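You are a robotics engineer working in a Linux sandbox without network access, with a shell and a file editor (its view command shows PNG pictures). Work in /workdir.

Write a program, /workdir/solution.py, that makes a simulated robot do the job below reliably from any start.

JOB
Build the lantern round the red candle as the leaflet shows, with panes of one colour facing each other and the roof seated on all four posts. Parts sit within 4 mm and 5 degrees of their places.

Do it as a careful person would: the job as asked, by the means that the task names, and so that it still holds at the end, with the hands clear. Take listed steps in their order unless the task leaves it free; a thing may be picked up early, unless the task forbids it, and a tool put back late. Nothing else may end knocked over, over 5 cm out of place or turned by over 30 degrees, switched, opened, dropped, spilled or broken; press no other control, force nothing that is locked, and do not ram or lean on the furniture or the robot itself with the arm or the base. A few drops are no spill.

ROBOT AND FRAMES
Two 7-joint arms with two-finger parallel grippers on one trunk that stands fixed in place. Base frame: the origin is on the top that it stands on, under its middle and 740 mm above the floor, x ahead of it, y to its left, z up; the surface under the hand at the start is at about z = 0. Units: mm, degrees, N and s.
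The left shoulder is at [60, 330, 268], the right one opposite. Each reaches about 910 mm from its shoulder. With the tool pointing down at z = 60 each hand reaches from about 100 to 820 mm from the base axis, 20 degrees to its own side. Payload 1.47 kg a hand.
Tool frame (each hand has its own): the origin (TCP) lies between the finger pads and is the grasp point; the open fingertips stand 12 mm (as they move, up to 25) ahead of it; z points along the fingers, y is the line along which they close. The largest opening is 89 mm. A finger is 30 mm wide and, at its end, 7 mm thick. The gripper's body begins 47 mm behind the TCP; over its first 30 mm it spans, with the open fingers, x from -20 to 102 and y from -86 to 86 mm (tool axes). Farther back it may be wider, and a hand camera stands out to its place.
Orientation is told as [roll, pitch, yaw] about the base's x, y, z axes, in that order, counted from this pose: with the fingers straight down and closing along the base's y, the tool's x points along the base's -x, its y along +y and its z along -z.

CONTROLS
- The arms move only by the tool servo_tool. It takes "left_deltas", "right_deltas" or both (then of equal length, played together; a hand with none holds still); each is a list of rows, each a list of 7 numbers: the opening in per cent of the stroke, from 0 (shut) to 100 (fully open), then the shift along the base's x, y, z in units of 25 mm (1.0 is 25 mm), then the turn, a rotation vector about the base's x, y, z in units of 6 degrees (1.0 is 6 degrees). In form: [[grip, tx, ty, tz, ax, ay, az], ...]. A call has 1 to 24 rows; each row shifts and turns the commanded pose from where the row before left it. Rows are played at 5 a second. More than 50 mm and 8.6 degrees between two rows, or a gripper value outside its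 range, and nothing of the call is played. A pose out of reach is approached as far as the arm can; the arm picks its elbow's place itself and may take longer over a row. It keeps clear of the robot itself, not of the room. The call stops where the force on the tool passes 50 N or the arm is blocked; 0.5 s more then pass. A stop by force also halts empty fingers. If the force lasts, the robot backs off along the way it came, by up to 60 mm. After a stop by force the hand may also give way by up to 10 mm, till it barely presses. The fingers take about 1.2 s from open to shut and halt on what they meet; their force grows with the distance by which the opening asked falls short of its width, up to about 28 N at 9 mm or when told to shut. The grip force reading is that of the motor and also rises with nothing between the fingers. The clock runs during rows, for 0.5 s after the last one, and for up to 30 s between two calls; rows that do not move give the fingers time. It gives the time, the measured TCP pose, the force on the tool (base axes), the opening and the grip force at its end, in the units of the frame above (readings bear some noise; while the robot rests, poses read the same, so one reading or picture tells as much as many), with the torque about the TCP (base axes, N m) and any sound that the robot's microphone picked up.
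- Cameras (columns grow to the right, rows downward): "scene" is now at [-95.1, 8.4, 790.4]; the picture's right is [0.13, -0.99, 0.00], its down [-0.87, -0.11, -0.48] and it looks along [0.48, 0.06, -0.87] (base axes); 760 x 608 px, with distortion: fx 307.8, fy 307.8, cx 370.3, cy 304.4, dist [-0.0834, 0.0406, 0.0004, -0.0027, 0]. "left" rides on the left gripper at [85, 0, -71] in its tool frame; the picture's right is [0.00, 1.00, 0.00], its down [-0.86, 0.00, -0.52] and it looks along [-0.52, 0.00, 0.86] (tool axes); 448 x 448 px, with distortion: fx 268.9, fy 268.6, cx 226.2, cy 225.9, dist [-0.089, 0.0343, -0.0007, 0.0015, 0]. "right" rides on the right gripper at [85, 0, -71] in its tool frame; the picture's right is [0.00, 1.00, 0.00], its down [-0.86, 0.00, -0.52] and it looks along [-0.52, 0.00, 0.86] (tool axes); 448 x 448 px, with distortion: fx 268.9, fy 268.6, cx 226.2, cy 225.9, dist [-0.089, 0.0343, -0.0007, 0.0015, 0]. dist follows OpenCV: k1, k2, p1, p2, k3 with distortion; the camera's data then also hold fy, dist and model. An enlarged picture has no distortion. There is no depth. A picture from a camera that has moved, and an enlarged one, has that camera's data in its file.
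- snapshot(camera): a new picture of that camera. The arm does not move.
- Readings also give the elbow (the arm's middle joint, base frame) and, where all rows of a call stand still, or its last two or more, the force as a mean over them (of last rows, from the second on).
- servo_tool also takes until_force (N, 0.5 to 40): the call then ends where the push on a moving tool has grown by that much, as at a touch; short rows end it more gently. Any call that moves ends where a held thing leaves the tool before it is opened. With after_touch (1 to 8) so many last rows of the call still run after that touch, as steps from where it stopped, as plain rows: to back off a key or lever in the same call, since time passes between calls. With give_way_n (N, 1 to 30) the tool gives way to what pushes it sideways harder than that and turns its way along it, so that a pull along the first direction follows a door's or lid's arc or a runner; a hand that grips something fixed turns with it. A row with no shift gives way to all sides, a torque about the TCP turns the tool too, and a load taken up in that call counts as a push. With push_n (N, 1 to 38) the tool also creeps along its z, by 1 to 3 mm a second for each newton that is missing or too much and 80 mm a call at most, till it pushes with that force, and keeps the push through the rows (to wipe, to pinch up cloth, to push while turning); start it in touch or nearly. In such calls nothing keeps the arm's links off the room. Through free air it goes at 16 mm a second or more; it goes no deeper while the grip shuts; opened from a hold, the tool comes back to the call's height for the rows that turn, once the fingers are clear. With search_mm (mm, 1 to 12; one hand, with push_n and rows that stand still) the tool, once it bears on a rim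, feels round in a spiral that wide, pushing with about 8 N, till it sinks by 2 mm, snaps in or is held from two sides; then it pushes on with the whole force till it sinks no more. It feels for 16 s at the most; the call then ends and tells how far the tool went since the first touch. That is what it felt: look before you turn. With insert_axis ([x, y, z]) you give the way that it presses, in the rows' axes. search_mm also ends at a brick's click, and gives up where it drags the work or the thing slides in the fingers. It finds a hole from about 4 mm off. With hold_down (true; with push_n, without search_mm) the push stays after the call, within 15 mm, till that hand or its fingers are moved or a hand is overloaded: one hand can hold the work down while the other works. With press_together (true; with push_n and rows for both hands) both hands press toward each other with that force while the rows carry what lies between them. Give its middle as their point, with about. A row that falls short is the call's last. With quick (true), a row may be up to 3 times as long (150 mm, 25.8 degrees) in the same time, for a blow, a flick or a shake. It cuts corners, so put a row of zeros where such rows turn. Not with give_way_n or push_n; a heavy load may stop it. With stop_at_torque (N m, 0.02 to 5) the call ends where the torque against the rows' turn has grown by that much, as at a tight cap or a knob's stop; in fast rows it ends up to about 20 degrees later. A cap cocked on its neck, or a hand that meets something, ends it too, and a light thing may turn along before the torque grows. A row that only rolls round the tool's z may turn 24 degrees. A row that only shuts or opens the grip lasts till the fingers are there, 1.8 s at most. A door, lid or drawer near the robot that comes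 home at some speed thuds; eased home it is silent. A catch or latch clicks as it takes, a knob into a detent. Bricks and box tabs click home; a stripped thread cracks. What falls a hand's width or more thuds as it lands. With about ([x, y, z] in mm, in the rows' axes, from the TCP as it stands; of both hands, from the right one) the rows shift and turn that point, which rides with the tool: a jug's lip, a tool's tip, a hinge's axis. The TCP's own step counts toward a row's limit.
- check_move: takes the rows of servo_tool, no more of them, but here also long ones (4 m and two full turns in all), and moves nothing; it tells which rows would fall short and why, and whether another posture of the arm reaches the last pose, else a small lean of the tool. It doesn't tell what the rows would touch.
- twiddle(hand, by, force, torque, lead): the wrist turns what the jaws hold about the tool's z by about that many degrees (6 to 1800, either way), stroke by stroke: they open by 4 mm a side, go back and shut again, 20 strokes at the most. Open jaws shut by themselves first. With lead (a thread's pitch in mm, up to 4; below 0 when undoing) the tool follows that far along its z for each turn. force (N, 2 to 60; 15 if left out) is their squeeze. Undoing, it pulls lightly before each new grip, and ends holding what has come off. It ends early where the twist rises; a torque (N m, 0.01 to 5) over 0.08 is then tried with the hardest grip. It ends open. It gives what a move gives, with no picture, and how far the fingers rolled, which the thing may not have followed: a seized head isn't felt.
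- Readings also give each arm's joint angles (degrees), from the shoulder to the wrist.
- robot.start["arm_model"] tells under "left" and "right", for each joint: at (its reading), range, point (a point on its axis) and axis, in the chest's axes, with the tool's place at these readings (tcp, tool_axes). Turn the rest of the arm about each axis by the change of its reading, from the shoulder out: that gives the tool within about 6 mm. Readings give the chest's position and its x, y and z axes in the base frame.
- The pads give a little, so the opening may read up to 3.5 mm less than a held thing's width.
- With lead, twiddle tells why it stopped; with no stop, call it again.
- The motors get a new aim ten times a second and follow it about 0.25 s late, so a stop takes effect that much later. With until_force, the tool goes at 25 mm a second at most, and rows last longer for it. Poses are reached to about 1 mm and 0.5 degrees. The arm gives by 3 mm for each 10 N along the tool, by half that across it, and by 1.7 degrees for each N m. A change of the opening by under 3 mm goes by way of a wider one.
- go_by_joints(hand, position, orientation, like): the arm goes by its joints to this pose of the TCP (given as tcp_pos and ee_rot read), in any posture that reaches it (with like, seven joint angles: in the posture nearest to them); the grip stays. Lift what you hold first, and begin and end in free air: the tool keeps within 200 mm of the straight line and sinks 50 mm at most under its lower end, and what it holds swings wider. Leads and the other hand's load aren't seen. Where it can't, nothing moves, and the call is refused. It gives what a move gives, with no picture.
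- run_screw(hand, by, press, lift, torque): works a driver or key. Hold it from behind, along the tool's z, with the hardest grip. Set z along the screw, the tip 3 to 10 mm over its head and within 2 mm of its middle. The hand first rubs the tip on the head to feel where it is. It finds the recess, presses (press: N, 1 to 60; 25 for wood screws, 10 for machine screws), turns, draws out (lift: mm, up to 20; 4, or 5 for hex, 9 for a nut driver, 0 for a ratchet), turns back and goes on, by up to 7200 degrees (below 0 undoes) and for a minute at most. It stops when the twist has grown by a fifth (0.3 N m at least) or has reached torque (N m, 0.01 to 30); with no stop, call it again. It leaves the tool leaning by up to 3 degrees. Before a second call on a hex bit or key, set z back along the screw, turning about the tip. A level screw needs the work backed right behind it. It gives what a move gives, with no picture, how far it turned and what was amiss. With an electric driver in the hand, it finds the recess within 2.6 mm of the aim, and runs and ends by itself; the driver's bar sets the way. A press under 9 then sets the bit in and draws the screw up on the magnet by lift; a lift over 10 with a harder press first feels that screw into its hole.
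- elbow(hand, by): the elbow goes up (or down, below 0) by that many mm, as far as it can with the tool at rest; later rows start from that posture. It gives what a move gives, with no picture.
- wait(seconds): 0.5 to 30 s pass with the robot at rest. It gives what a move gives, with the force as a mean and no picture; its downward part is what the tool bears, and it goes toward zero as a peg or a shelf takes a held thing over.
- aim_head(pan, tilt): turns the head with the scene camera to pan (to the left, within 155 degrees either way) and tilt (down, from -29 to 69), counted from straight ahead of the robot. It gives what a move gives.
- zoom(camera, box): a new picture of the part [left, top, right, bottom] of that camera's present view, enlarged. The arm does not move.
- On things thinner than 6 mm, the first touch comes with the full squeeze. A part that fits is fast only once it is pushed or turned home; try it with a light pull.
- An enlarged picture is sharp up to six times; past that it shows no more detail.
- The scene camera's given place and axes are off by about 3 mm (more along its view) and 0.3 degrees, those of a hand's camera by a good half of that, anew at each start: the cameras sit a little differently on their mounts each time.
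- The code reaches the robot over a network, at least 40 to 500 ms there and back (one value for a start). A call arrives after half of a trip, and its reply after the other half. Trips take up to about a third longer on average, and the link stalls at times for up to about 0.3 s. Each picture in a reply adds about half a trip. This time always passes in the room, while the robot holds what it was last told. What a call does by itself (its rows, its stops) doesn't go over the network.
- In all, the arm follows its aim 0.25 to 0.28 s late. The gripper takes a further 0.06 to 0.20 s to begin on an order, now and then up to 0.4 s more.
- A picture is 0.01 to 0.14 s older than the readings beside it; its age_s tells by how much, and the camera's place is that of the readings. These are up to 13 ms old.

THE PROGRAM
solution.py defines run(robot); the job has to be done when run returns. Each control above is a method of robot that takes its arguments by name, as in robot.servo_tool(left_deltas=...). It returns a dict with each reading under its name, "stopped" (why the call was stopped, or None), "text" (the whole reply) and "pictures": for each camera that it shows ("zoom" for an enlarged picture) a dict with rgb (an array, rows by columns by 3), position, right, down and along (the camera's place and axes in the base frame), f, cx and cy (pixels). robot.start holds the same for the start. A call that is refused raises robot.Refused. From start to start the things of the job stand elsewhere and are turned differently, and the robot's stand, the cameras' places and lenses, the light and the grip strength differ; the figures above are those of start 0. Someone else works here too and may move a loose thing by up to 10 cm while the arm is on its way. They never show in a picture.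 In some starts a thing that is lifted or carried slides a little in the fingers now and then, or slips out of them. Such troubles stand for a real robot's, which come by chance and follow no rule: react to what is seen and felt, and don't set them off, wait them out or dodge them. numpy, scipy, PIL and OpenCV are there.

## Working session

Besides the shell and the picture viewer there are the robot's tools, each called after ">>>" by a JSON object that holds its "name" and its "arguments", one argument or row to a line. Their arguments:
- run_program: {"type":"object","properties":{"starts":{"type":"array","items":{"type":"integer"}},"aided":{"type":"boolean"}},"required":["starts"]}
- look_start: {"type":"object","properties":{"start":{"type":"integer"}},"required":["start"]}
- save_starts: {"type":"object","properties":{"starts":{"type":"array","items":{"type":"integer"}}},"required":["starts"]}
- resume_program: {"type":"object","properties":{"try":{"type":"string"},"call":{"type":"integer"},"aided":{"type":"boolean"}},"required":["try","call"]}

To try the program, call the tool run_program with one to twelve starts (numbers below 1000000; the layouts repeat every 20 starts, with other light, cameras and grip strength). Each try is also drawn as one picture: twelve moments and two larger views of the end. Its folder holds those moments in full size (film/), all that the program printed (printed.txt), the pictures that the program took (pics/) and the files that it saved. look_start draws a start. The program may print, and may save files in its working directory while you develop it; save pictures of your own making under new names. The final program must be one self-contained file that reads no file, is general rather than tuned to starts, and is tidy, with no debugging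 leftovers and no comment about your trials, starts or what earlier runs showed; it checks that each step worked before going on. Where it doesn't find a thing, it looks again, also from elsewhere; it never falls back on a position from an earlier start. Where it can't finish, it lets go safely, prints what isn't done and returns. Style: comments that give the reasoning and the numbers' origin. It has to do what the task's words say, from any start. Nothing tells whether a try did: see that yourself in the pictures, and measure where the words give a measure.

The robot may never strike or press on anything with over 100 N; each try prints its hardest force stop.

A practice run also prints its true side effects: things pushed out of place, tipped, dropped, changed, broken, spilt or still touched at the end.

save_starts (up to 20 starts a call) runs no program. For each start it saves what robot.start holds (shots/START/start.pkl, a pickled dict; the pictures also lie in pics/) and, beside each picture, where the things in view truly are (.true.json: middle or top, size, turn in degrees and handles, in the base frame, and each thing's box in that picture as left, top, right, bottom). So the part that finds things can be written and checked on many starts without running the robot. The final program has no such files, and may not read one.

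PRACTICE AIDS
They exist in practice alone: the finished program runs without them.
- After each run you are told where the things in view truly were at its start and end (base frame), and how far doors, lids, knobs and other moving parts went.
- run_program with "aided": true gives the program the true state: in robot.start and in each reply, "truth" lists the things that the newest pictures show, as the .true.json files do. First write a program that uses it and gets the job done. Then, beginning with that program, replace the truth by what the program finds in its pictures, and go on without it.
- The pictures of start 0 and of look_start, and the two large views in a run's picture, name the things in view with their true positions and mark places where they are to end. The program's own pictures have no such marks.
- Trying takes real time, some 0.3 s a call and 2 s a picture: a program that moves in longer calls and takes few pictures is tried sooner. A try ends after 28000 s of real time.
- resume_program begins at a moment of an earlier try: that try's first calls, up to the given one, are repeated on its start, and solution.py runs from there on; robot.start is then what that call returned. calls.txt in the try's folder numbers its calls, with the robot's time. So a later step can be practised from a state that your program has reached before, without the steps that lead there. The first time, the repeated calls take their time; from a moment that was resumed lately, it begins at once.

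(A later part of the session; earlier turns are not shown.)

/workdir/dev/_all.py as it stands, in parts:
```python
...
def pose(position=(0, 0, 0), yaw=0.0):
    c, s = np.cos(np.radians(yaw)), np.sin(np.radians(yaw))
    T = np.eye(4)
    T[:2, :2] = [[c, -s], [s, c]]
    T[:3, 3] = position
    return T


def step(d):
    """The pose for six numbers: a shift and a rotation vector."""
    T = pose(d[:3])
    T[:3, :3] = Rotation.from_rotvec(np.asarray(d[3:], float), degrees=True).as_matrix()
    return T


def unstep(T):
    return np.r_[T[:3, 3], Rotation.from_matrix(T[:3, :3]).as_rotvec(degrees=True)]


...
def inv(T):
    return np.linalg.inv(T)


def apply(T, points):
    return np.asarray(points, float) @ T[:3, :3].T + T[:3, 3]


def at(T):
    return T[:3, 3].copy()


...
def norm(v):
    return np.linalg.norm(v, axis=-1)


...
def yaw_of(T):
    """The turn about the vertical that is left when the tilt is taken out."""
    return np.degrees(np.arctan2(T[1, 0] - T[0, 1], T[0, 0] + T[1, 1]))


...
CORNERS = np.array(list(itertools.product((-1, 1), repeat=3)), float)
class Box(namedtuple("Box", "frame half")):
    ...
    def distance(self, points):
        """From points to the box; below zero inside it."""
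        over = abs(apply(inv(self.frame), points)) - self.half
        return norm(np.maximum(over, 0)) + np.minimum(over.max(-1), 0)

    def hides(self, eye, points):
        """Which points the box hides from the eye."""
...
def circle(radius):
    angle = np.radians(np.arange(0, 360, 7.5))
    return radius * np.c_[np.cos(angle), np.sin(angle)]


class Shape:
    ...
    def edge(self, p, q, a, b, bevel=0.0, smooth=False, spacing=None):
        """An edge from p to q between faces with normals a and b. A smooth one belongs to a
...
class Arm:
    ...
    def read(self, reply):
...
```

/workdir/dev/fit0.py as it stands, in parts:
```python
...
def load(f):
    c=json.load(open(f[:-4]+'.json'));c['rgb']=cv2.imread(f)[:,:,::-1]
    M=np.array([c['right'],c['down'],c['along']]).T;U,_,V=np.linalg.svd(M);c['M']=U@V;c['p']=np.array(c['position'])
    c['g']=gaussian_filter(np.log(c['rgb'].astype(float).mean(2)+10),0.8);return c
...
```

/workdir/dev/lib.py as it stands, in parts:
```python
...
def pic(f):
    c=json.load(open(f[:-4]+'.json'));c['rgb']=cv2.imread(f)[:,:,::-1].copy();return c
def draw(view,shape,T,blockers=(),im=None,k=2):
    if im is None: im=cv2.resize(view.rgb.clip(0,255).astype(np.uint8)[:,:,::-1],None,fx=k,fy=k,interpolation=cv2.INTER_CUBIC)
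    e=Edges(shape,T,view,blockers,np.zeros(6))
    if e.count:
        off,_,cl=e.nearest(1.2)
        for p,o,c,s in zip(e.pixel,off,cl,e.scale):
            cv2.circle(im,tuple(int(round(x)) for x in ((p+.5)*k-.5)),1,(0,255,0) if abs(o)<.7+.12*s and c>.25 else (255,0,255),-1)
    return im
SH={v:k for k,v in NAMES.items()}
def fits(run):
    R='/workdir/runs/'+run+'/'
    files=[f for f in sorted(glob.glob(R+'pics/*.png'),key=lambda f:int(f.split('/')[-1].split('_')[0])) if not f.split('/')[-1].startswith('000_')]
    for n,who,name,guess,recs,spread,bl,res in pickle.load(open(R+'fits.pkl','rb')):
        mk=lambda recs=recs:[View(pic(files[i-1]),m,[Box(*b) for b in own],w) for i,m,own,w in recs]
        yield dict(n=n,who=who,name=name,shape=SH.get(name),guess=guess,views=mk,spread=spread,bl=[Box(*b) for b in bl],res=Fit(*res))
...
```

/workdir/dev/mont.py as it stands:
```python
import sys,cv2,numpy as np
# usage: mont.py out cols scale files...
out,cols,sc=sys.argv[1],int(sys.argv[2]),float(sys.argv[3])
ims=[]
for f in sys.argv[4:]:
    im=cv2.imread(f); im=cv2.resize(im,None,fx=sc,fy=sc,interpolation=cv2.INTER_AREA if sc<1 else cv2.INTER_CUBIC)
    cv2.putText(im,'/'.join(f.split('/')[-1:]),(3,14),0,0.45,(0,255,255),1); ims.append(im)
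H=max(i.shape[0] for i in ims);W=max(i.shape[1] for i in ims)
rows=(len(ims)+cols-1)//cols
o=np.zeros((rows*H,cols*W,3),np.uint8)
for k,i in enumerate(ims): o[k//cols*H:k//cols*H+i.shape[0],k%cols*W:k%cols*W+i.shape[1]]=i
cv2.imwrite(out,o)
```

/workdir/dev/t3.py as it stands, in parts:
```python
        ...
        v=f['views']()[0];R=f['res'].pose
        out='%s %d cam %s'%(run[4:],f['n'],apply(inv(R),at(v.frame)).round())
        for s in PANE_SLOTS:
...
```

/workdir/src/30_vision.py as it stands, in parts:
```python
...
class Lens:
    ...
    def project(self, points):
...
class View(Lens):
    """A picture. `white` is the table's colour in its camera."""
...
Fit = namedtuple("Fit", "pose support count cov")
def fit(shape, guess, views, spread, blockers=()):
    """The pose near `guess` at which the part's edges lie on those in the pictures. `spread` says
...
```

```bash
cd /workdir; cat > /tmp/c.py <<'E'
import re,glob,numpy as np,collections
np.set_printoptions(precision=2, suppress=True, linewidth=200)
first=collections.defaultdict(list); seqs=collections.defaultdict(list); per=collections.defaultdict(list)
for f in sorted(glob.glob('runs/03[5-9]_start*/log.txt')+glob.glob('runs/028_start*/log.txt')):
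    L=open(f).read().split('\n'); shape=None; cur=[]; prev=''; tot=None
    for l in L:
        m=re.search(r'fit check_hold (\w+) s([\d.]+)',l)
        if m:
            shape=m.group(1)
            if 'fit check_hold' not in prev: first[shape].append(float(m.group(2)))
        if '>> install' in l: tot=0
        m=re.search(r'miss \[([^\]]*)\] z (\S+) aim \[([^\]]*)\]',l)
        if m: cur.append(np.r_[np.array(m.group(1).split(),float)-np.array(m.group(3).split(),float),float(m.group(2))]); tot+=1
        if '  enter' in l:
            if cur: seqs[shape].append(np.array(cur))
            cur=[]
        if ('set_down True' in l or "doesn't go" in l) and tot is not None: per[shape].append(tot); tot=None
        prev=l
for s in first:
    print(s,'first support pct',np.percentile(first[s],[1,5,10,25,50,75]),len(first[s]))
    print('  misses/install',sorted(collections.Counter(per[s]).items()))
    pairs=np.array([np.r_[a[:2],b[:2]] for q in seqs[s] for a,b in zip(q,q[1:])])
    allm=np.vstack(seqs[s]) if seqs[s] else None
    if len(pairs)>3: print('  n',len(pairs),'std',allm.std(0),'mean',allm.mean(0),'corr',np.corrcoef(pairs[:,:2].ravel(),pairs[:,2:].ravel())[0,1])
E
python3 /tmp/c.py; python3 dev/mont.py /tmp/m.png 2 0.9 "runs/039_start137/fit_666_259_<genexpr>_post.jpg" "runs/039_start137/fit_710_281_<genexpr>_post.jpg" runs/039_start75/fit_173_061_check_hold_post.jpg runs/039_start75/fit_205_068_check_hold_post.jpg
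```

```text
candle first support pct [0.42 0.47 0.6  0.84 0.91 0.96] 77
  misses/install [(0, 35), (1, 2), (2, 1)]
post first support pct [0.63 0.78 0.82 0.85 0.9  0.93] 320
  misses/install [(0, 132), (1, 13), (2, 1), (4, 1), (5, 4), (11, 1), (32, 1)]
  n 57 std [0.42 0.88 0.5 ] mean [-0.02  0.18 -0.67] corr 0.46815555763397804
pane first support pct [0.57 0.71 0.81 0.88 0.93 0.97] 330
  misses/install [(0, 117), (1, 23), (2, 4), (5, 1), (7, 1), (11, 1)]
  n 22 std [0.58 0.78 1.21] mean [-0.09  0.02  0.32] corr -0.28932134862589043
roof first support pct [0.52 0.64 0.66 0.69 0.73 0.77] 90
  misses/install [(0, 29), (4, 1), (6, 1), (7, 1), (11, 1), (13, 1), (18, 1), (22, 1), (27, 1)]
  n 86 std [0.6  0.63 0.97] mean [ 0.22  0.14 -0.59] corr -0.00541401993396401
```

View /tmp/m.png

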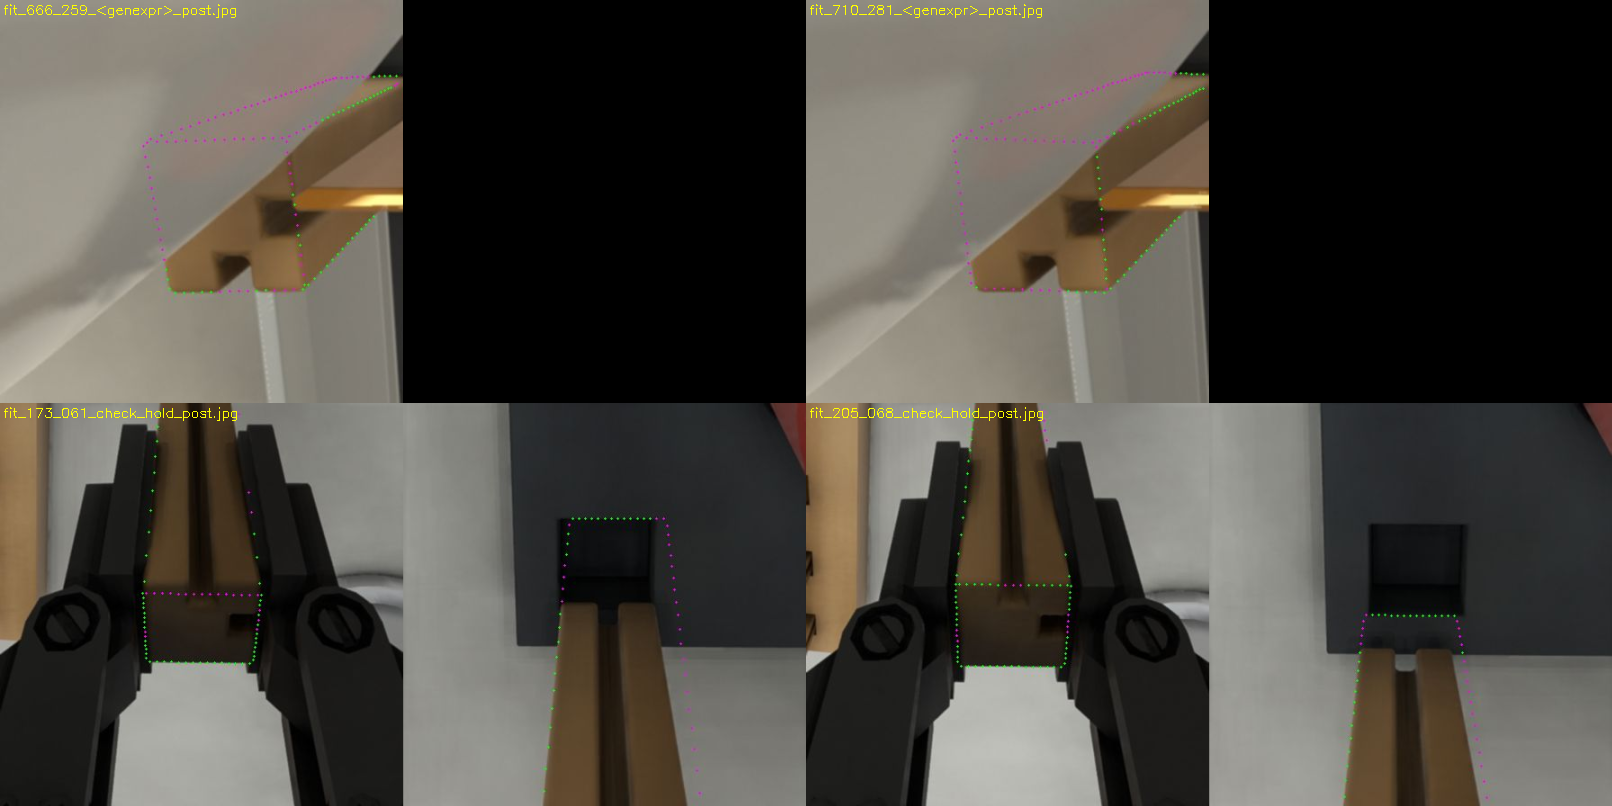

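```bash
cd /workdir; cat dev/lib.py; cat src/10_geometry.py | sed -n 60,160p; sed -n 1,140p src/30_vision.py
```

```text
import glob,json,pickle,cv2,numpy as np,sys
np.set_printoptions(precision=2,suppress=True,linewidth=170)
src=''.join(open(f).read() for f in sorted(glob.glob('/workdir/src/[1-9]*.py')))
open('/workdir/dev/_all.py','w').write(src)
sys.path.insert(0,'/workdir/dev')
from _all import *
import _all as S
def pic(f):
    c=json.load(open(f[:-4]+'.json'));c['rgb']=cv2.imread(f)[:,:,::-1].copy();return c
def draw(view,shape,T,blockers=(),im=None,k=2):
    if im is None: im=cv2.resize(view.rgb.clip(0,255).astype(np.uint8)[:,:,::-1],None,fx=k,fy=k,interpolation=cv2.INTER_CUBIC)
    e=Edges(shape,T,view,blockers,np.zeros(6))
    if e.count:
        off,_,cl=e.nearest(1.2)
        for p,o,c,s in zip(e.pixel,off,cl,e.scale):
            cv2.circle(im,tuple(int(round(x)) for x in ((p+.5)*k-.5)),1,(0,255,0) if abs(o)<.7+.12*s and c>.25 else (255,0,255),-1)
    return im
SH={v:k for k,v in NAMES.items()}
def fits(run):
    R='/workdir/runs/'+run+'/'
    files=[f for f in sorted(glob.glob(R+'pics/*.png'),key=lambda f:int(f.split('/')[-1].split('_')[0])) if not f.split('/')[-1].startswith('000_')]
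    for n,who,name,guess,recs,spread,bl,res in pickle.load(open(R+'fits.pkl','rb')):
        mk=lambda recs=recs:[View(pic(files[i-1]),m,[Box(*b) for b in own],w) for i,m,own,w in recs]
        yield dict(n=n,who=who,name=name,shape=SH.get(name),guess=guess,views=mk,spread=spread,bl=[Box(*b) for b in bl],res=Fit(*res))
def drops(run='019'):
    for R in sorted(glob.glob(f'/workdir/runs/{run}_start*'),key=lambda s:int(s.split('start')[-1])):
        files=[f for f in sorted(glob.glob(R+'/pics/*.png'),key=lambda f:int(f.split('/')[-1].split('_')[0])) if not f.split('/')[-1].startswith('000_')]
        try: D=pickle.load(open(R+'/drops.pkl','rb'))
        except OSError: continue
        for name,near,recs,things,far,truth in D:
            yield dict(start=int(R.split('start')[-1]),name=name,shape=SH[name],near=near,things=[(SH[n],T) for n,T in things],far=far,truth=truth,
                       views=lambda recs=recs,files=files:[View(pic(files[i-1]),m,[Box(*b) for b in own],w) for i,m,own,w in recs])


def apply(T, points):
    return np.asarray(points, float) @ T[:3, :3].T + T[:3, 3]


def at(T):
    return T[:3, 3].copy()


def shifted(T, shift):
    return pose(shift) @ T


def at_height(T, z):
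    return shifted(T, Z * (z - T[2, 3]))


def norm(v):
    return np.linalg.norm(v, axis=-1)


def unit(v):
    return v / (norm(v)[..., None] + 1e-12)


def wrap(angle, period=360.0):
    return (angle + period / 2) % period - period / 2


def yaw_of(T):
    """The turn about the vertical that is left when the tilt is taken out."""
    return np.degrees(np.arctan2(T[1, 0] - T[0, 1], T[0, 0] + T[1, 1]))


def tilt_of(T):
    return np.degrees(np.arccos(np.clip(T[2, 2], -1, 1)))


def upright(T):
    return pose(at(T), yaw_of(T))


def nearest_alike(T, like, period):
    """Of the poses of a symmetric part, the one that is turned most nearly as `like`."""
    return T @ pose(yaw=period * round(yaw_of(inv(T) @ like) / period))


def apart(A, B):
    """The distance between two poses, seen from above."""
    return norm(at(A)[:2] - at(B)[:2])


def same_place(A, B):
    """Whether two poses of a part agree at its top and further down."""
    return norm(apply(A, [0 * Z, -100 * Z]) - apply(B, [0 * Z, -100 * Z])).max() < 12


CORNERS = np.array(list(itertools.product((-1, 1), repeat=3)), float)


class Box(namedtuple("Box", "frame half")):
    @staticmethod
    def between(low, high):
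        low, high = np.array(low, float), np.array(high, float)
        return Box(pose((low + high) / 2), abs(high - low) / 2)

    @staticmethod
    def along(a, b, radius):
        return Box(shifted(swing(Z, b - a), (a + b) / 2), np.array([radius, radius, norm(b - a) / 2]))

    def moved(self, T):
        return Box(T @ self.frame, self.half)

    def grown(self, margin):
        return Box(self.frame, self.half + margin)

    def corners(self):
        return apply(self.frame, CORNERS * self.half)

    def dots(self):
        """Points all over the box, 12 mm apart at most."""
        axes = [np.linspace(-h, h, int(h / 6) + 2) for h in self.half]
        grid = np.stack(np.meshgrid(*axes), -1).reshape(-1, 3)
        return apply(self.frame, grid[np.isclose(abs(grid), self.half).any(1)])

    def distance(self, points):
        """From points to the box; below zero inside it."""
        over = abs(apply(inv(self.frame), points)) - self.half
        return norm(np.maximum(over, 0)) + np.minimum(over.max(-1), 0)

    def hides(self, eye, points):
        """Which points the box hides from the eye."""
        local = inv(self.frame)
        origin = apply(local, eye)
        ray = apply(local, points) - origin + 1e-9
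        a, b = (-self.half - origin) / ray, (self.half - origin) / ray
        enter, leave = np.minimum(a, b).max(1), np.maximum(a, b).min(1)
        return (enter < leave) & (enter < 1) & (leave > 0)


# ----------------------------------------------------------------------------------------------
# Seeing: colour finds a part roughly, its edges give the pose.
# ----------------------------------------------------------------------------------------------

class Lens:
    """A camera's geometry. `mount` corrects its stated pose; `blockers` are boxes known to stand
    in its way."""

    def __init__(self, picture, mount=np.eye(4), blockers=()):
        self.stated = pose(picture["position"])
        axes = np.array([picture["right"], picture["down"], picture["along"]], float).T
        self.stated[:3, :3] = Rotation.from_matrix(axes).as_matrix()
        self.frame = self.stated @ mount
        self.focal = np.array([picture["f"], picture.get("fy", picture["f"])], float)
        self.centre = np.array([picture["cx"], picture["cy"]], float)
        self.dist = np.array(picture.get("dist", np.zeros(5)), float)
        self.size = np.array(np.shape(picture["rgb"])[1::-1])
        # Boxes are ample; one that comes this close to the camera would hide far too much.
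        self.blockers = [box for box in blockers if box.distance(at(self.frame)) > 35]

    def project(self, points):
        q = apply(inv(self.frame), points)
        flat = np.clip(q[..., :2] / np.maximum(q[..., 2:], 1.0), -3, 3)
        if self.dist.any():
            (x, y), (k1, k2, p1, p2, k3) = np.moveaxis(flat, -1, 0), self.dist
            r2 = x * x + y * y
            radial = 1 + r2 * (k1 + r2 * (k2 + r2 * k3))
            flat = np.stack([x * radial + 2 * p1 * x * y + p2 * (r2 + 2 * x * x),
                             y * radial + 2 * p2 * x * y + p1 * (r2 + 2 * y * y)], -1)
        return flat * self.focal + self.centre

    def point_at(self, pixel, z):
        """Where the line of sight through a pixel reaches the height z; None if it doesn't."""
        flat = ((np.asarray(pixel, float) - self.centre) / self.focal).reshape(1, 1, 2)
        ray = self.frame[:3, :3] @ [*cv2.undistortPoints(flat, np.eye(3), self.dist).ravel(), 1]
        if ray[2] > -0.2 or z > self.frame[2, 3]:
            return None
        return at(self.frame) + ray * (z - self.frame[2, 3]) / ray[2]

    def shows(self, points, blockers=(), border=3):
        pixels = self.project(points)
        seen = ((pixels > border) & (pixels < self.size - 1 - border)).all(1)
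        for box in [*self.blockers, *blockers]:
            seen &= ~box.hides(at(self.frame), points)
        return seen

    def box_round(self, points):
        """A zoom box that holds the points, with the picture's proportions. Beyond six times a
        zoom shows no more."""
        pixels = self.project(points).clip(0, self.size)
        share = np.clip(((np.ptp(pixels, axis=0) + 8) / self.size).max(), 1 / 6, 1)
        size = self.size * share
        corner = ((pixels.min(0) + pixels.max(0) - size) / 2).clip(0, self.size - size)
        return [int(n) for n in (*corner, *(corner + size))]


class View(Lens):
    """A picture. `white` is the table's colour in its camera."""

    def __init__(self, picture, mount=np.eye(4), blockers=(), white=None):
        super().__init__(picture, mount, blockers)
        self.rgb = cv2.GaussianBlur(np.asarray(picture["rgb"], np.float32), (0, 0), 0.7)
        self.white = self.table_colour() if white is None else white
        self.masks = {}

    def sample(self, image, pixels):
        pixels = pixels.astype(np.float32)
        return cv2.remap(image, pixels[..., 0], pixels[..., 1], cv2.INTER_LINEAR,
                         borderMode=cv2.BORDER_REPLICATE)

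    def table_colour(self):
        """The light grey table is most of what lies in front of the robot."""
        grid = np.mgrid[0:600:12, -500:500:12, 0:1].reshape(3, -1).T
        grid = grid[self.shows(grid)]
        colours = self.sample(self.rgb, self.project(grid)[None])[0] if len(grid) > 200 \
            else self.rgb[::4, ::4].reshape(-1, 3)
        grey = colours[np.ptp(colours, axis=1) < 0.25 * colours.max(1)]
        return np.median(grey[grey.sum(1) >= np.median(grey.sum(1))], 0)

    def tint(self, rgb):
        """Hue, saturation and brightness against the table. They come from the logarithms of
        red to green and green to blue, which shade and exposure leave alone."""
        r, g, b = np.moveaxis((rgb + 2) / self.white, -1, 0)
        warm, yellow = np.log(r / g), np.log(g / b)
        return np.degrees(np.arctan2(yellow, warm)), np.hypot(warm, yellow), (r + g + b) / 3

    def tint_at(self, points):
        return np.median(self.tint(self.sample(self.rgb, self.project(points)[None])[0]), 1)

    def mask(self, paint):
        """Where a paint shows. Measured hue and saturation: candle 0 and 0.6 to 1, roof 39 and
        0.7, wood 55 and 0.4, amber pane 44 and 0.3; the foot is 0.4 times as bright as the table."""
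        if not self.masks:
            hue, strength, light = self.tint(self.rgb)
            self.masks = {
                "red": (abs(hue) < 18) & (strength > 0.4),
                "copper": (abs(hue - 37) < 11) & (strength > 0.5),
                "wood": (abs(hue - 59) < 13) & (strength > 0.22),
                "amber": (abs(hue - 47) < 17) & (strength > 0.15) & (strength < 0.5),
                "dark": (light < 0.6) & ((strength < 0.15) | (abs(wrap(hue + 125)) < 60)),
            }
        return self.masks[paint].astype(np.float32)


def outline(view, solids, origin, size):
    """Convex solids drawn into a window of the picture."""
    image = np.zeros(size[::-1], np.uint8)
    for corners in solids:
        pixels = np.round((view.project(corners) - origin) * 8).astype(np.int32)
        cv2.fillConvexPoly(image, cv2.convexHull(pixels), 1, shift=3)
    return image


def overlap(view, mask, shape, T, slack):
    """Slides the part's outline over a mask by up to `slack` mm. Gives the best score (the share
    of paint inside less that in a band around it, 1 at best) and the pose there."""
    middle = shape.corners(T).mean(0)
    scale = view.focal[0] / max(apply(inv(view.frame), middle)[2], 50)
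    band, play = max(2, round(9 * scale)), round(slack * scale)
    pixels = view.project(shape.corners(T))
    origin = np.floor(pixels.min(0)).astype(int) - band - 1
    size = np.ceil(pixels.max(0)).astype(int) + band + 2 - origin
    if size.max() > view.size.max():
        return 0.0, T
    inside = outline(view, [apply(T, s) for s in shape.solids], origin, size)
    load = outline(view, [box.moved(T).corners() for box in shape.load], origin, size)
    ring = cv2.dilate(inside, np.ones((2 * band + 1,) * 2, np.uint8)) * (1 - inside) * (1 - load)
    inside = inside * (1 - 0.7 * load)
    template = np.float32(inside / max(inside.sum(), 1) - ring / max(ring.sum(), 1))
    window = cv2.warpAffine(mask, np.float32(np.c_[np.eye(2), play - origin]),
                            tuple(int(n) for n in size + 2 * play))
    _, score, _, best = cv2.minMaxLoc(cv2.matchTemplate(window, template, cv2.TM_CCORR))
    moved = view.point_at(view.project(middle) + best - play, middle[2])
    return (0.0, T) if moved is None else (score, shifted(T, moved - middle))


def seeds(view, mask, z, extent):
    """Places to start from: the middle of each patch of paint, and a grid over those that are
    so large that the part may have run together with something else."""
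    _, labels, stats, centres = cv2.connectedComponentsWithStats(
```

```bash
cd /workdir; cat > /tmp/d.py <<'E'
import sys; sys.path.insert(0,'/workdir/dev')
from lib import *
for f in fits('039_start137'):
    if f['n'] in (666,681,710) and f['name']=='post':
        v=f['views']()[0]
        rec=pickle.load(open('/workdir/runs/039_start137/fits.pkl','rb'))
        print(f['n'],'cam',at(v.frame),len(v.blockers))
        r=[x for x in rec if x[0]==f['n']][0]
        for b in r[4][0][2]:
            b=Box(*b); 
            if b.half[0]>55: print('  box',at(b.frame),b.half,'yaw %.0f'%yaw_of(b.frame),'dist %.0f'%b.distance(at(v.frame)), b.hides(at(v.frame),apply(f['guess'],CORNERS*9)).sum())
E
python3 /tmp/d.py | awk '!s[$0]++'; python3 - <<'E'
import pickle
for n,name,side,r in pickle.load(open('/workdir/runs/039_start137/elb.pkl','rb')):
    if 655<=n<=666 or 700<=n<=712 or 672<=n<=681: print(n,name[:5],side,r[side+'_tcp_pos'],r[side+'_ee_rot'],r['left_joint angles'],r['left_elbow'])
E
```

```text
666 cam [109.99 216.12 343.04] 30
  box [-21.   0. 104.] [99. 24. 16.] yaw 0 dist 296 0
  box [  60. -330.  100.] [ 65.  65. 100.] yaw 3 dist 499 0
  box [  60.  -330.   267.5] [ 65.  110.   67.5] yaw 3 dist 433 0
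  box [  40.05 -304.2   413.55] [ 70.    70.   149.16] yaw 0 dist 455 0
  box [ 47.67 -68.76 539.2 ] [ 60.    60.   212.38] yaw 0 dist 141 0
  box [ 60. 330. 100.] [ 65.  65. 100.] yaw 12 dist 154 0
  box [ 60.  330.  267.5] [ 65.  110.   67.5] yaw 12 dist 14 2
  box [  2.3  320.95 404.1 ] [ 70.   70.  148.1] yaw 0 dist 40 0
  box [137.8  381.57 588.85] [ 60.    60.   211.06] yaw 0 dist 197 0
681 cam [111.81 214.7  341.81] 30
  box [-21.   0. 104.] [99. 24. 16.] yaw 0 dist 294 0
  box [  60. -330.  100.] [ 65.  65. 100.] yaw 5 dist 495 0
  box [  60.  -330.   267.5] [ 65.  110.   67.5] yaw 5 dist 430 0
  box [  37.   -305.55  413.1 ] [ 70.    70.   148.93] yaw 0 dist 456 0
  box [ 46.19 -71.73 537.7 ] [ 60.    60.   212.82] yaw 0 dist 141 0
  box [ 60.  330.  267.5] [ 65.  110.   67.5] yaw 12 dist 15 2
  box [  2.3  320.95 404.1 ] [ 70.   70.  148.1] yaw 0 dist 42 0
  box [137.8  381.57 588.85] [ 60.    60.   211.06] yaw 0 dist 199 0
710 cam [111.39 216.62 340.95] 30
  box [-21.   0. 104.] [99. 24. 16.] yaw 0 dist 295 0
  box [  60. -330.  100.] [ 65.  65. 100.] yaw 30 dist 480 0
  box [  60.  -330.   267.5] [ 65.  110.   67.5] yaw 30 dist 422 0
  box [  57.6  -306.35  415.3 ] [ 70.    70.   149.21] yaw 0 dist 458 0
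  box [ 66.01 -70.42 539.8 ] [ 60.    60.   213.77] yaw 0 dist 142 0
  box [ 60. 330. 100.] [ 65.  65. 100.] yaw 12 dist 152 0
  box [ 60.  330.  267.5] [ 65.  110.   67.5] yaw 12 dist 13 2
662 servo right [74.9, 140.1, 272.3] [0.0, -0.2, -113.9] [-12.5, -33.8, -7.6, 120.2, -4.3, 93.5, -115.3] [-60.1, 310.5, 542.6]
677 servo right [78.5, 139.0, 270.2] [-0.1, 0.3, -113.5] [-12.5, -33.8, -7.6, 120.2, -4.3, 93.5, -115.3] [-57.5, 309.9, 540.3]
706 servo right [76.7, 140.5, 270.0] [0.1, -0.3, -113.7] [-12.4, -33.8, -7.7, 120.2, -4.3, 93.5, -115.3] [-58.6, 309.5, 541.3]
```

```bash
cd /workdir; cat > /tmp/e.py <<'E'
import sys; sys.path.insert(0,'/workdir/dev')
from lib import *
import collections
for run in ['036_start57','039_start77','039_start97','039_start117','039_start137','036_start59','039_start79','039_start99']:
    R='/workdir/runs/'+run+'/'
    files=[f for f in sorted(glob.glob(R+'pics/*.png'),key=lambda f:int(f.split('/')[-1].split('_')[0])) if not f.split('/')[-1].startswith('000_')]
    seen=set()
    for n,who,name,guess,recs,spread,bl,res in pickle.load(open(R+'fits.pkl','rb')):
        if n in seen or name is None or (run.endswith('117') and n>450): continue
        seen.add(n)
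        i,m,own,w=recs[0]
        cam=np.array(json.load(open(files[i-1][:-4]+'.json'))['position'])
        near=[Box(*b) for b in own if Box(*b).half[0]>55 and Box(*b).distance(cam)<35]
        if near:
            v=View(pic(files[i-1]),m,[Box(*b) for b in own],w); sh=SH[name]; B=[Box(*b) for b in bl]
            a=fit(sh,guess,[v],spread,B); base=list(v.blockers); out=''
            for b in near:
                v.blockers=base+[b]; c=fit(sh,guess,[v],spread,B)
                if abs(c.count-a.count)>5: out+=' | %s d%.0f s%.2f n%d'%(b.half[:2],b.distance(cam),c.support,c.count)
            if out: print(run[-3:],n,who,name,'s%.2f n%d'%(a.support,a.count),out)
E
python3 /tmp/e.py
```

```text
t57 833 check_hold pane s0.81 n64  | [ 65. 110.] d15 s0.84 n19
t57 834 <genexpr> foot s0.83 n154  | [ 65. 110.] d14 s0.00 n0
t57 835 <genexpr> post s0.87 n53  | [ 65. 110.] d14 s0.00 n0
t57 840 check_hold pane s0.96 n96  | [ 65. 110.] d34 s0.93 n47
t57 841 <genexpr> foot s0.83 n151  | [ 65. 110.] d34 s1.00 n24
t57 846 check_hold pane s0.89 n67  | [ 65. 110.] d18 s0.93 n27
t57 847 <genexpr> foot s0.86 n154  | [ 65. 110.] d18 s0.00 n0
t57 848 <genexpr> post s0.92 n66  | [ 65. 110.] d18 s0.00 n0
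t77 605 <genexpr> foot s0.79 n174  | [ 65. 110.] d19 s0.83 n167
t77 608 <genexpr> post s0.74 n141  | [ 65. 110.] d19 s0.89 n116
137 663 <genexpr> foot s0.64 n154  | [ 65. 110.] d12 s0.69 n142
137 666 <genexpr> post s0.36 n140  | [ 65. 110.] d12 s0.42 n121
137 678 <genexpr> foot s0.69 n138  | [ 65. 110.] d13 s0.73 n130
137 681 <genexpr> post s0.50 n135  | [ 65. 110.] d13 s0.52 n119
137 707 <genexpr> foot s0.65 n137  | [ 65. 110.] d10 s0.71 n125
137 710 <genexpr> post s0.35 n137  | [ 65. 110.] d11 s0.41 n117
137 722 <genexpr> foot s0.68 n137  | [ 65. 110.] d13 s0.72 n129
137 725 <genexpr> post s0.45 n139  | [ 65. 110.] d13 s0.51 n123
```

```bash
cd /workdir; cat > /tmp/f.py <<'E'
import sys; sys.path.insert(0,'/workdir/dev')
from lib import *
ims=[]
for run,calls in [('036_start57',(834,847)),('039_start77',(605,)),('039_start137',(663,)),('039_start117',(449,457))]:
    R='/workdir/runs/'+run+'/'
    files=[f for f in sorted(glob.glob(R+'pics/*.png'),key=lambda f:int(f.split('/')[-1].split('_')[0])) if not f.split('/')[-1].startswith('000_')]
    seen=set()
    for n,who,name,guess,recs,spread,bl,res in pickle.load(open(R+'fits.pkl','rb')):
        if n in seen or n not in calls: continue
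        seen.add(n)
        i,m,own,w=recs[0]
        v=View(pic(files[i-1]),m,[],w)
        hb=[Box(*b) for b in own if abs(b[1][1]-110)<1 and b[0][1,3]>0][0]
        im=np.ascontiguousarray(v.rgb.clip(0,255).astype(np.uint8)[:,:,::-1])
        for y,col in ((-80,(255,0,0)),(-100,(0,255,0)),(-120,(0,0,255))):
          for r in (50,):
            a=np.radians(np.arange(0,361,5)); P=apply(hb.frame,np.c_[r*np.cos(a),a*0+y,r*np.sin(a)])
            ok=apply(inv(v.frame),P)[:,2]>10
            for p in v.project(P[ok]): cv2.circle(im,(int(p[0]),int(p[1])),2,col,-1)
        cv2.putText(im,'%s %d cam %s'%(run[-3:],n,apply(inv(hb.frame),at(v.frame)).round()),(5,15),0,0.5,(0,255,255))
        ims.append(im)
cv2.imwrite('/tmp/m.png',np.vstack([np.hstack(ims[:3]),np.hstack(ims[3:6])]))
E
python3 /tmp/f.py
```

```text
(no output)
```

View /tmp/m.png

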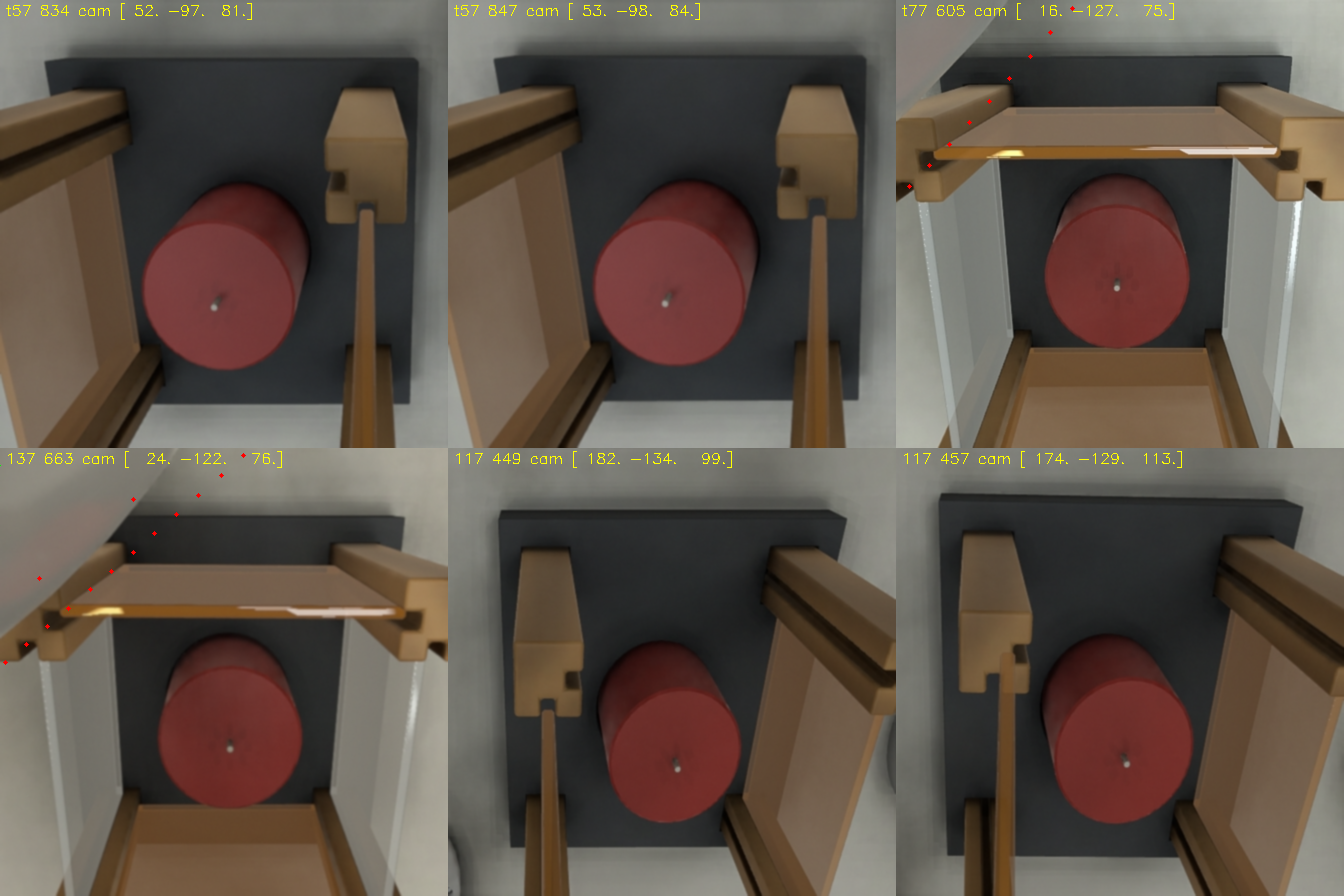

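```bash
cd /workdir; cp -r src dev/src_v4
cat > /tmp/g.py <<'E'
import sys; sys.path.insert(0,'/workdir/dev')
from lib import *
import re,time
runs=[r.split('/')[-1] for r in sorted(glob.glob('/workdir/runs/039_start*')+glob.glob('/workdir/runs/036_start*')+glob.glob('/workdir/runs/035_start*'))]
k=0
for run in runs:
    E=pickle.load(open('/workdir/runs/%s/elb.pkl'%run,'rb')); seen=set()
    for f in fits(run):
        if f['who']!='check_hold' or f['n'] in seen: continue
        seen.add(f['n'])
        if f['res'].support>0.8 or (run.endswith('117') and f['n']>450): continue
        if f['name']=='roof' and not run.startswith('039'): continue
        r=[e for e in E if e[0]<=f['n']][-1][3]
        Ps=[]
        for s in ('left','right'):
            P=pose(r[s+'_tcp_pos']); P[:3,:3]=Rotation.from_euler('xyz',r[s+'_ee_rot'],degrees=True).as_matrix(); Ps.append(P)
        P=min(Ps,key=lambda P:norm(at(P)-at(f['guess']))); hold=inv(P)@f['guess']; views=f['views']()
        best=Fit(f['guess'],0.5,0,None); early=None
        for angle in sorted(range(-24,25,4),key=abs):
            for along in (0,-4,4):
                found=fit(f['shape'],P@step([along,0,0,0,angle,0])@hold,views,f['spread'])
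                if found.support>best.support+0.05: best=found
            if best.support>0.65 and early is None: early=best
            if best.support>0.8: break
        if early is None: early=best
        d=unstep(inv(early.pose)@best.pose)
        print(run,f['n'],f['name'],len(views),'first %.2f early %.2f n%d full %.2f n%d'%(f['res'].support,early.support,early.count,best.support,best.count),d if norm(d)>1e-6 else '',flush=True)
        if norm(d)>0.5:
            im=np.vstack([np.hstack([draw(v,f['shape'],T,k=1) for v in (views*2)[:2]]) for T in (early.pose,best.pose)])
            cv2.imwrite('/tmp/ch_%s_%d.png'%(run,f['n']),im)
E
rm -f /tmp/ch_*; timeout 570 python3 /tmp/g.py
```

```text
035_start41 237 post 2 first 0.78 early 0.84 n124 full 0.84 n124 
035_start41 275 pane 1 first 0.71 early 0.81 n105 full 0.81 n105 
035_start41 322 pane 1 first 0.79 early 0.79 n152 full 0.84 n104 [-4.46  0.15  0.9  -0.16 -2.28 -0.19]
035_start41 328 pane 2 first 0.77 early 0.87 n112 full 0.87 n112 
035_start45 90 candle 1 first 0.47 early 0.90 n104 full 0.90 n104 
035_start46 268 post 2 first 0.74 early 0.74 n131 full 0.74 n131 
035_start46 305 pane 1 first 0.76 early 0.97 n91 full 0.97 n91 
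035_start51 301 post 1 first 0.79 early 0.79 n127 full 0.79 n127 
035_start51 436 pane 2 first 0.70 early 0.70 n104 full 0.70 n104 
036_start48 152 post 2 first 0.80 early 0.80 n135 full 0.80 n135 
036_start52 135 post 1 first 0.78 early 0.78 n112 full 0.83 n135 [ 0.21  0.38 -1.83 -0.42  0.16  0.11]
036_start52 171 post 1 first 0.68 early 0.68 n130 full 0.78 n131 [-0.    4.3  -0.36 -3.35  0.06  0.07]
036_start53 226 post 1 first 0.78 early 0.78 n135 full 0.78 n135 
036_start55 101 candle 1 first 0.70 early 0.85 n102 full 0.85 n102 
036_start55 444 pane 2 first 0.78 early 0.84 n129 full 0.84 n129 
036_start56 284 post 2 first 0.74 early 0.85 n128 full 0.85 n128 
036_start56 316 post 2 first 0.55 early 0.83 n137 full 0.83 n137 
036_start57 138 candle 1 first 0.27 early 0.55 n92 full 0.55 n92 
036_start57 143 candle 1 first 0.68 early 0.68 n102 full 0.84 n102 [-0.17  0.02  0.14 -0.   -0.1   0.  ]
036_start57 494 pane 2 first 0.62 early 0.72 n89 full 0.78 n90 [ 3.32 -0.09 -1.19  0.    3.44  0.14]
036_start57 521 pane 1 first 0.56 early 0.73 n91 full 0.73 n91 
036_start57 533 pane 1 first 0.49 early 0.68 n116 full 0.76 n108 [ 2.37 -0.01 -0.24  0.01 -4.12  0.01]
039_start117 120 candle 1 first 0.47 early 0.95 n102 full 0.95 n102 
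039_start117 448 pane 1 first 0.79 early 0.79 n153 full 0.79 n153 
039_start137 123 candle 1 first 0.50 early 0.88 n102 full 0.88 n102 
039_start137 165 post 2 first 0.69 early 0.74 n127 full 0.74 n127 
039_start137 754 roof 1 first 0.77 early 0.77 n398 full 0.77 n398 
039_start137 759 roof 1 first 0.78 early 0.78 n398 full 0.78 n398 
039_start60 504 roof 1 first 0.76 early 0.76 n419 full 0.76 n419 
039_start60 509 roof 1 first 0.76 early 0.76 n414 full 0.76 n414 
039_start74 183 candle 1 first 0.67 early 0.89 n104 full 0.89 n104 
039_start74 211 post 1 first 0.69 early 0.69 n112 full 0.69 n112 
039_start74 577 roof 1 first 0.80 early 0.80 n414 full 0.80 n414 
039_start75 173 post 2 first 0.54 early 0.67 n129 full 0.91 n133 [-0.03  0.64 -0.58 -6.79  0.58  0.14]
039_start75 205 post 2 first 0.63 early 0.72 n128 full 0.93 n130 [ 0.01 -0.06 -0.43 -2.62  0.32 -0.04]
039_start75 249 post 2 first 0.64 early 0.69 n142 full 0.92 n149 [ 0.04  1.01  0.46 -4.06  0.57 -0.1 ]
039_start75 305 post 1 first 0.51 early 0.94 n131 full 0.94 n131 
039_start75 428 post 1 first 0.69 early 0.69 n133 full 0.69 n133 
039_start75 673 roof 1 first 0.75 early 0.75 n403 full 0.75 n403 
039_start75 678 roof 1 first 0.73 early 0.73 n403 full 0.73 n403 
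039_start77 118 candle 1 first 0.50 early 0.92 n101 full 0.92 n101 
039_start77 327 pane 2 first 0.80 early 0.85 n140 full 0.85 n140 
039_start77 388 pane 2 first 0.77 early 0.77 n100 full 0.86 n91 [-2.1  -0.25  0.88  0.25  3.78  0.49]
039_start77 447 pane 2 first 0.69 early 0.69 n156 full 0.90 n104 [ 2.47 -0.1   0.62  0.23  3.31 -0.14]
039_start77 528 pane 1 first 0.77 early 0.77 n150 full 0.85 n102 [ 7.43 -0.25 -1.24  0.29  6.74 -0.13]
039_start77 534 pane 2 first 0.72 early 0.72 n152 full 0.87 n100 [ 3.45 -0.01 -0.86  0.17  3.51 -0.19]
039_start77 632 roof 1 first 0.76 early 0.76 n413 full 0.76 n413 
039_start77 637 roof 1 first 0.77 early 0.77 n412 full 0.77 n412 
039_start78 297 pane 2 first 0.79 early 0.94 n106 full 0.94 n106 
039_start78 343 pane 2 first 0.78 early 0.78 n99 full 0.87 n101 [-1.82 -0.01 -0.39  0.05 -2.02  0.02]
039_start78 450 pane 1 first 0.79 early 0.79 n147 full 0.79 n147 
039_start78 456 pane 2 first 0.71 early 0.82 n98 full 0.82 n98 
039_start78 483 pane 2 first 0.70 early 0.87 n126 full 0.87 n126 
039_start78 558 roof 1 first 0.77 early 0.77 n413 full 0.77 n413 
039_start78 563 roof 1 first 0.75 early 0.75 n415 full 0.75 n415 
039_start79 208 post 2 first 0.76 early 0.76 n112 full 0.89 n114 [-0.14 -1.86  0.37  0.65  0.03 -0.09]
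039_start79 536 roof 1 first 0.73 early 0.73 n416 full 0.73 n416 
039_start79 541 roof 1 first 0.74 early 0.74 n412 full 0.74 n412 
039_start97 123 candle 1 first 0.47 early 0.82 n93 full 0.82 n93 
039_start97 602 roof 1 first 0.78 early 0.78 n406 full 0.78 n406 
039_start97 607 roof 1 first 0.79 early 0.79 n407 full 0.79 n407 
039_start99 311 post 2 first 0.76 early 0.89 n135 full 0.89 n135 
039_start99 582 roof 1 first 0.69 early 0.69 n413 full 0.69 n413 
039_start99 587 roof 1 first 0.70 early 0.70 n414 full 0.70 n414 
```

```bash
cd /workdir; python3 dev/mont.py /tmp/m.png 2 0.9 /tmp/ch_039_start77_447.png /tmp/ch_039_start77_388.png; grep -n "^\[ *\(38[1-9]\|39[0-9]\|40[0-9]\|44[0-9]\|45[0-9]\|46[0-9]\) " runs/039_start77/log.txt | grep "hold\|miss\|enter\|set_down" | cut -c1-150
```

```text
340:[382   480]   fit check_hold pane s0.81 n122 d [ 0.77 -0.71 -0.27 -0.07 -2.11 -0.09] at [101.4 189.1 303.4] -23.9
341:[382   480]   fit check_hold pane s0.79 n128 d [-0.38 -0.73 -0.   -0.06 -0.49 -0.12] at [103.9 188.  302.7] -23.9
342:[382   480]   fit check_hold pane s0.85 n113 d [ 3.32 -0.75 -1.49 -0.04 -0.91  0.07] at [100.2 189.6 303.2] -23.7
343:[382   480]   hold [  0.76   0.71 -11.65   0.06  16.81  -0.1 ] w 2.9
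348:[388   487]   fit check_hold pane s0.77 n100 d [-0.34  0.55 -0.94 -0.06  1.58 -0.17] at [ 99.2 190.3 283.5] -24.2
349:[388   487]   fit check_hold pane s0.82 n100 d [-1.66  0.44  0.16 -0.03  1.94 -0.25] at [101.5 189.2 283.4] -24.3
350:[388   487]   fit check_hold pane s0.79 n100 d [ 3.01  0.57 -2.49 -0.06  1.54 -0.15] at [ 98.8 190.5 283.1] -24.2
351:[388   487]   hold [  1.23   0.15 -11.26   0.09  15.23  -0.28] w 2.9
358:[394   494]   enter True [ 0.39 -0.   -4.97] F [-0.5 -0.3 -1.2]
359:[396   497]   enter True [-1.55  1.41 -3.86] F [ 0.2  0.1 -0.5]
360:[400   508]   set_down True [ 0.27  0.38 -3.84] F [-0.1 -1.  -0.6]
397:[441   567]   fit check_hold pane s0.81 n142 d [ 1.82  0.8  -0.5  -0.13 -2.3  -0.72] at [123.4 126.3 305. ] -114.7
398:[441   567]   fit check_hold pane s0.83 n92 d [ 0.04  0.64  0.06  0.   -1.2  -0.79] at [122.4 124.4 305.6] -114.8
399:[441   567]   fit check_hold pane s0.72 n141 d [ 1.92  0.92 -0.31 -0.27 -4.3  -0.47] at [125.1 129.9 305.2] -114.5
400:[441   567]   hold [-1.47 -0.8  -9.41  0.13  2.2  -0.72] w 2.9
405:[447   575]   fit check_hold pane s0.69 n156 d [ 0.88 -0.01 -0.29  0.04  1.13 -0.16] at [124.2 126.5 284.6] -114.1
406:[447   575]   fit check_hold pane s0.68 n158 d [-1.23 -0.09 -0.05  0.03  1.77 -0.22] at [123.4 124.8 284.7] -114.2
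407:[447   575]   fit check_hold pane s0.66 n157 d [ 1.99  0.11  0.28 -0.02  0.2   0.02] at [125.4 129.1 285.3] -113.9
408:[447   575]   hold [-2.27 -0.79 -7.33  0.08  1.07 -0.89] w 2.9
415:[453   582]   miss [-0.68 -0.52] z 1.10 aim [0. 0.]
416:[456   585]   miss [0.01 0.65] z 1.00 aim [0.1 0.3]
417:[459   588]   miss [0.12 0.15] z 1.10 aim [ 0.3 -0.1]
418:[462   591]   miss [-0.17 -1.18] z 1.10 aim [ 0.4 -0.9]
419:[465   594]   miss [0.94 0.52] z 1.20 aim [ 0.8 -0.3]
420:[466   595]   enter False [0.32 0.47 4.15] F [ 0.5 -0.1  0.2]
```

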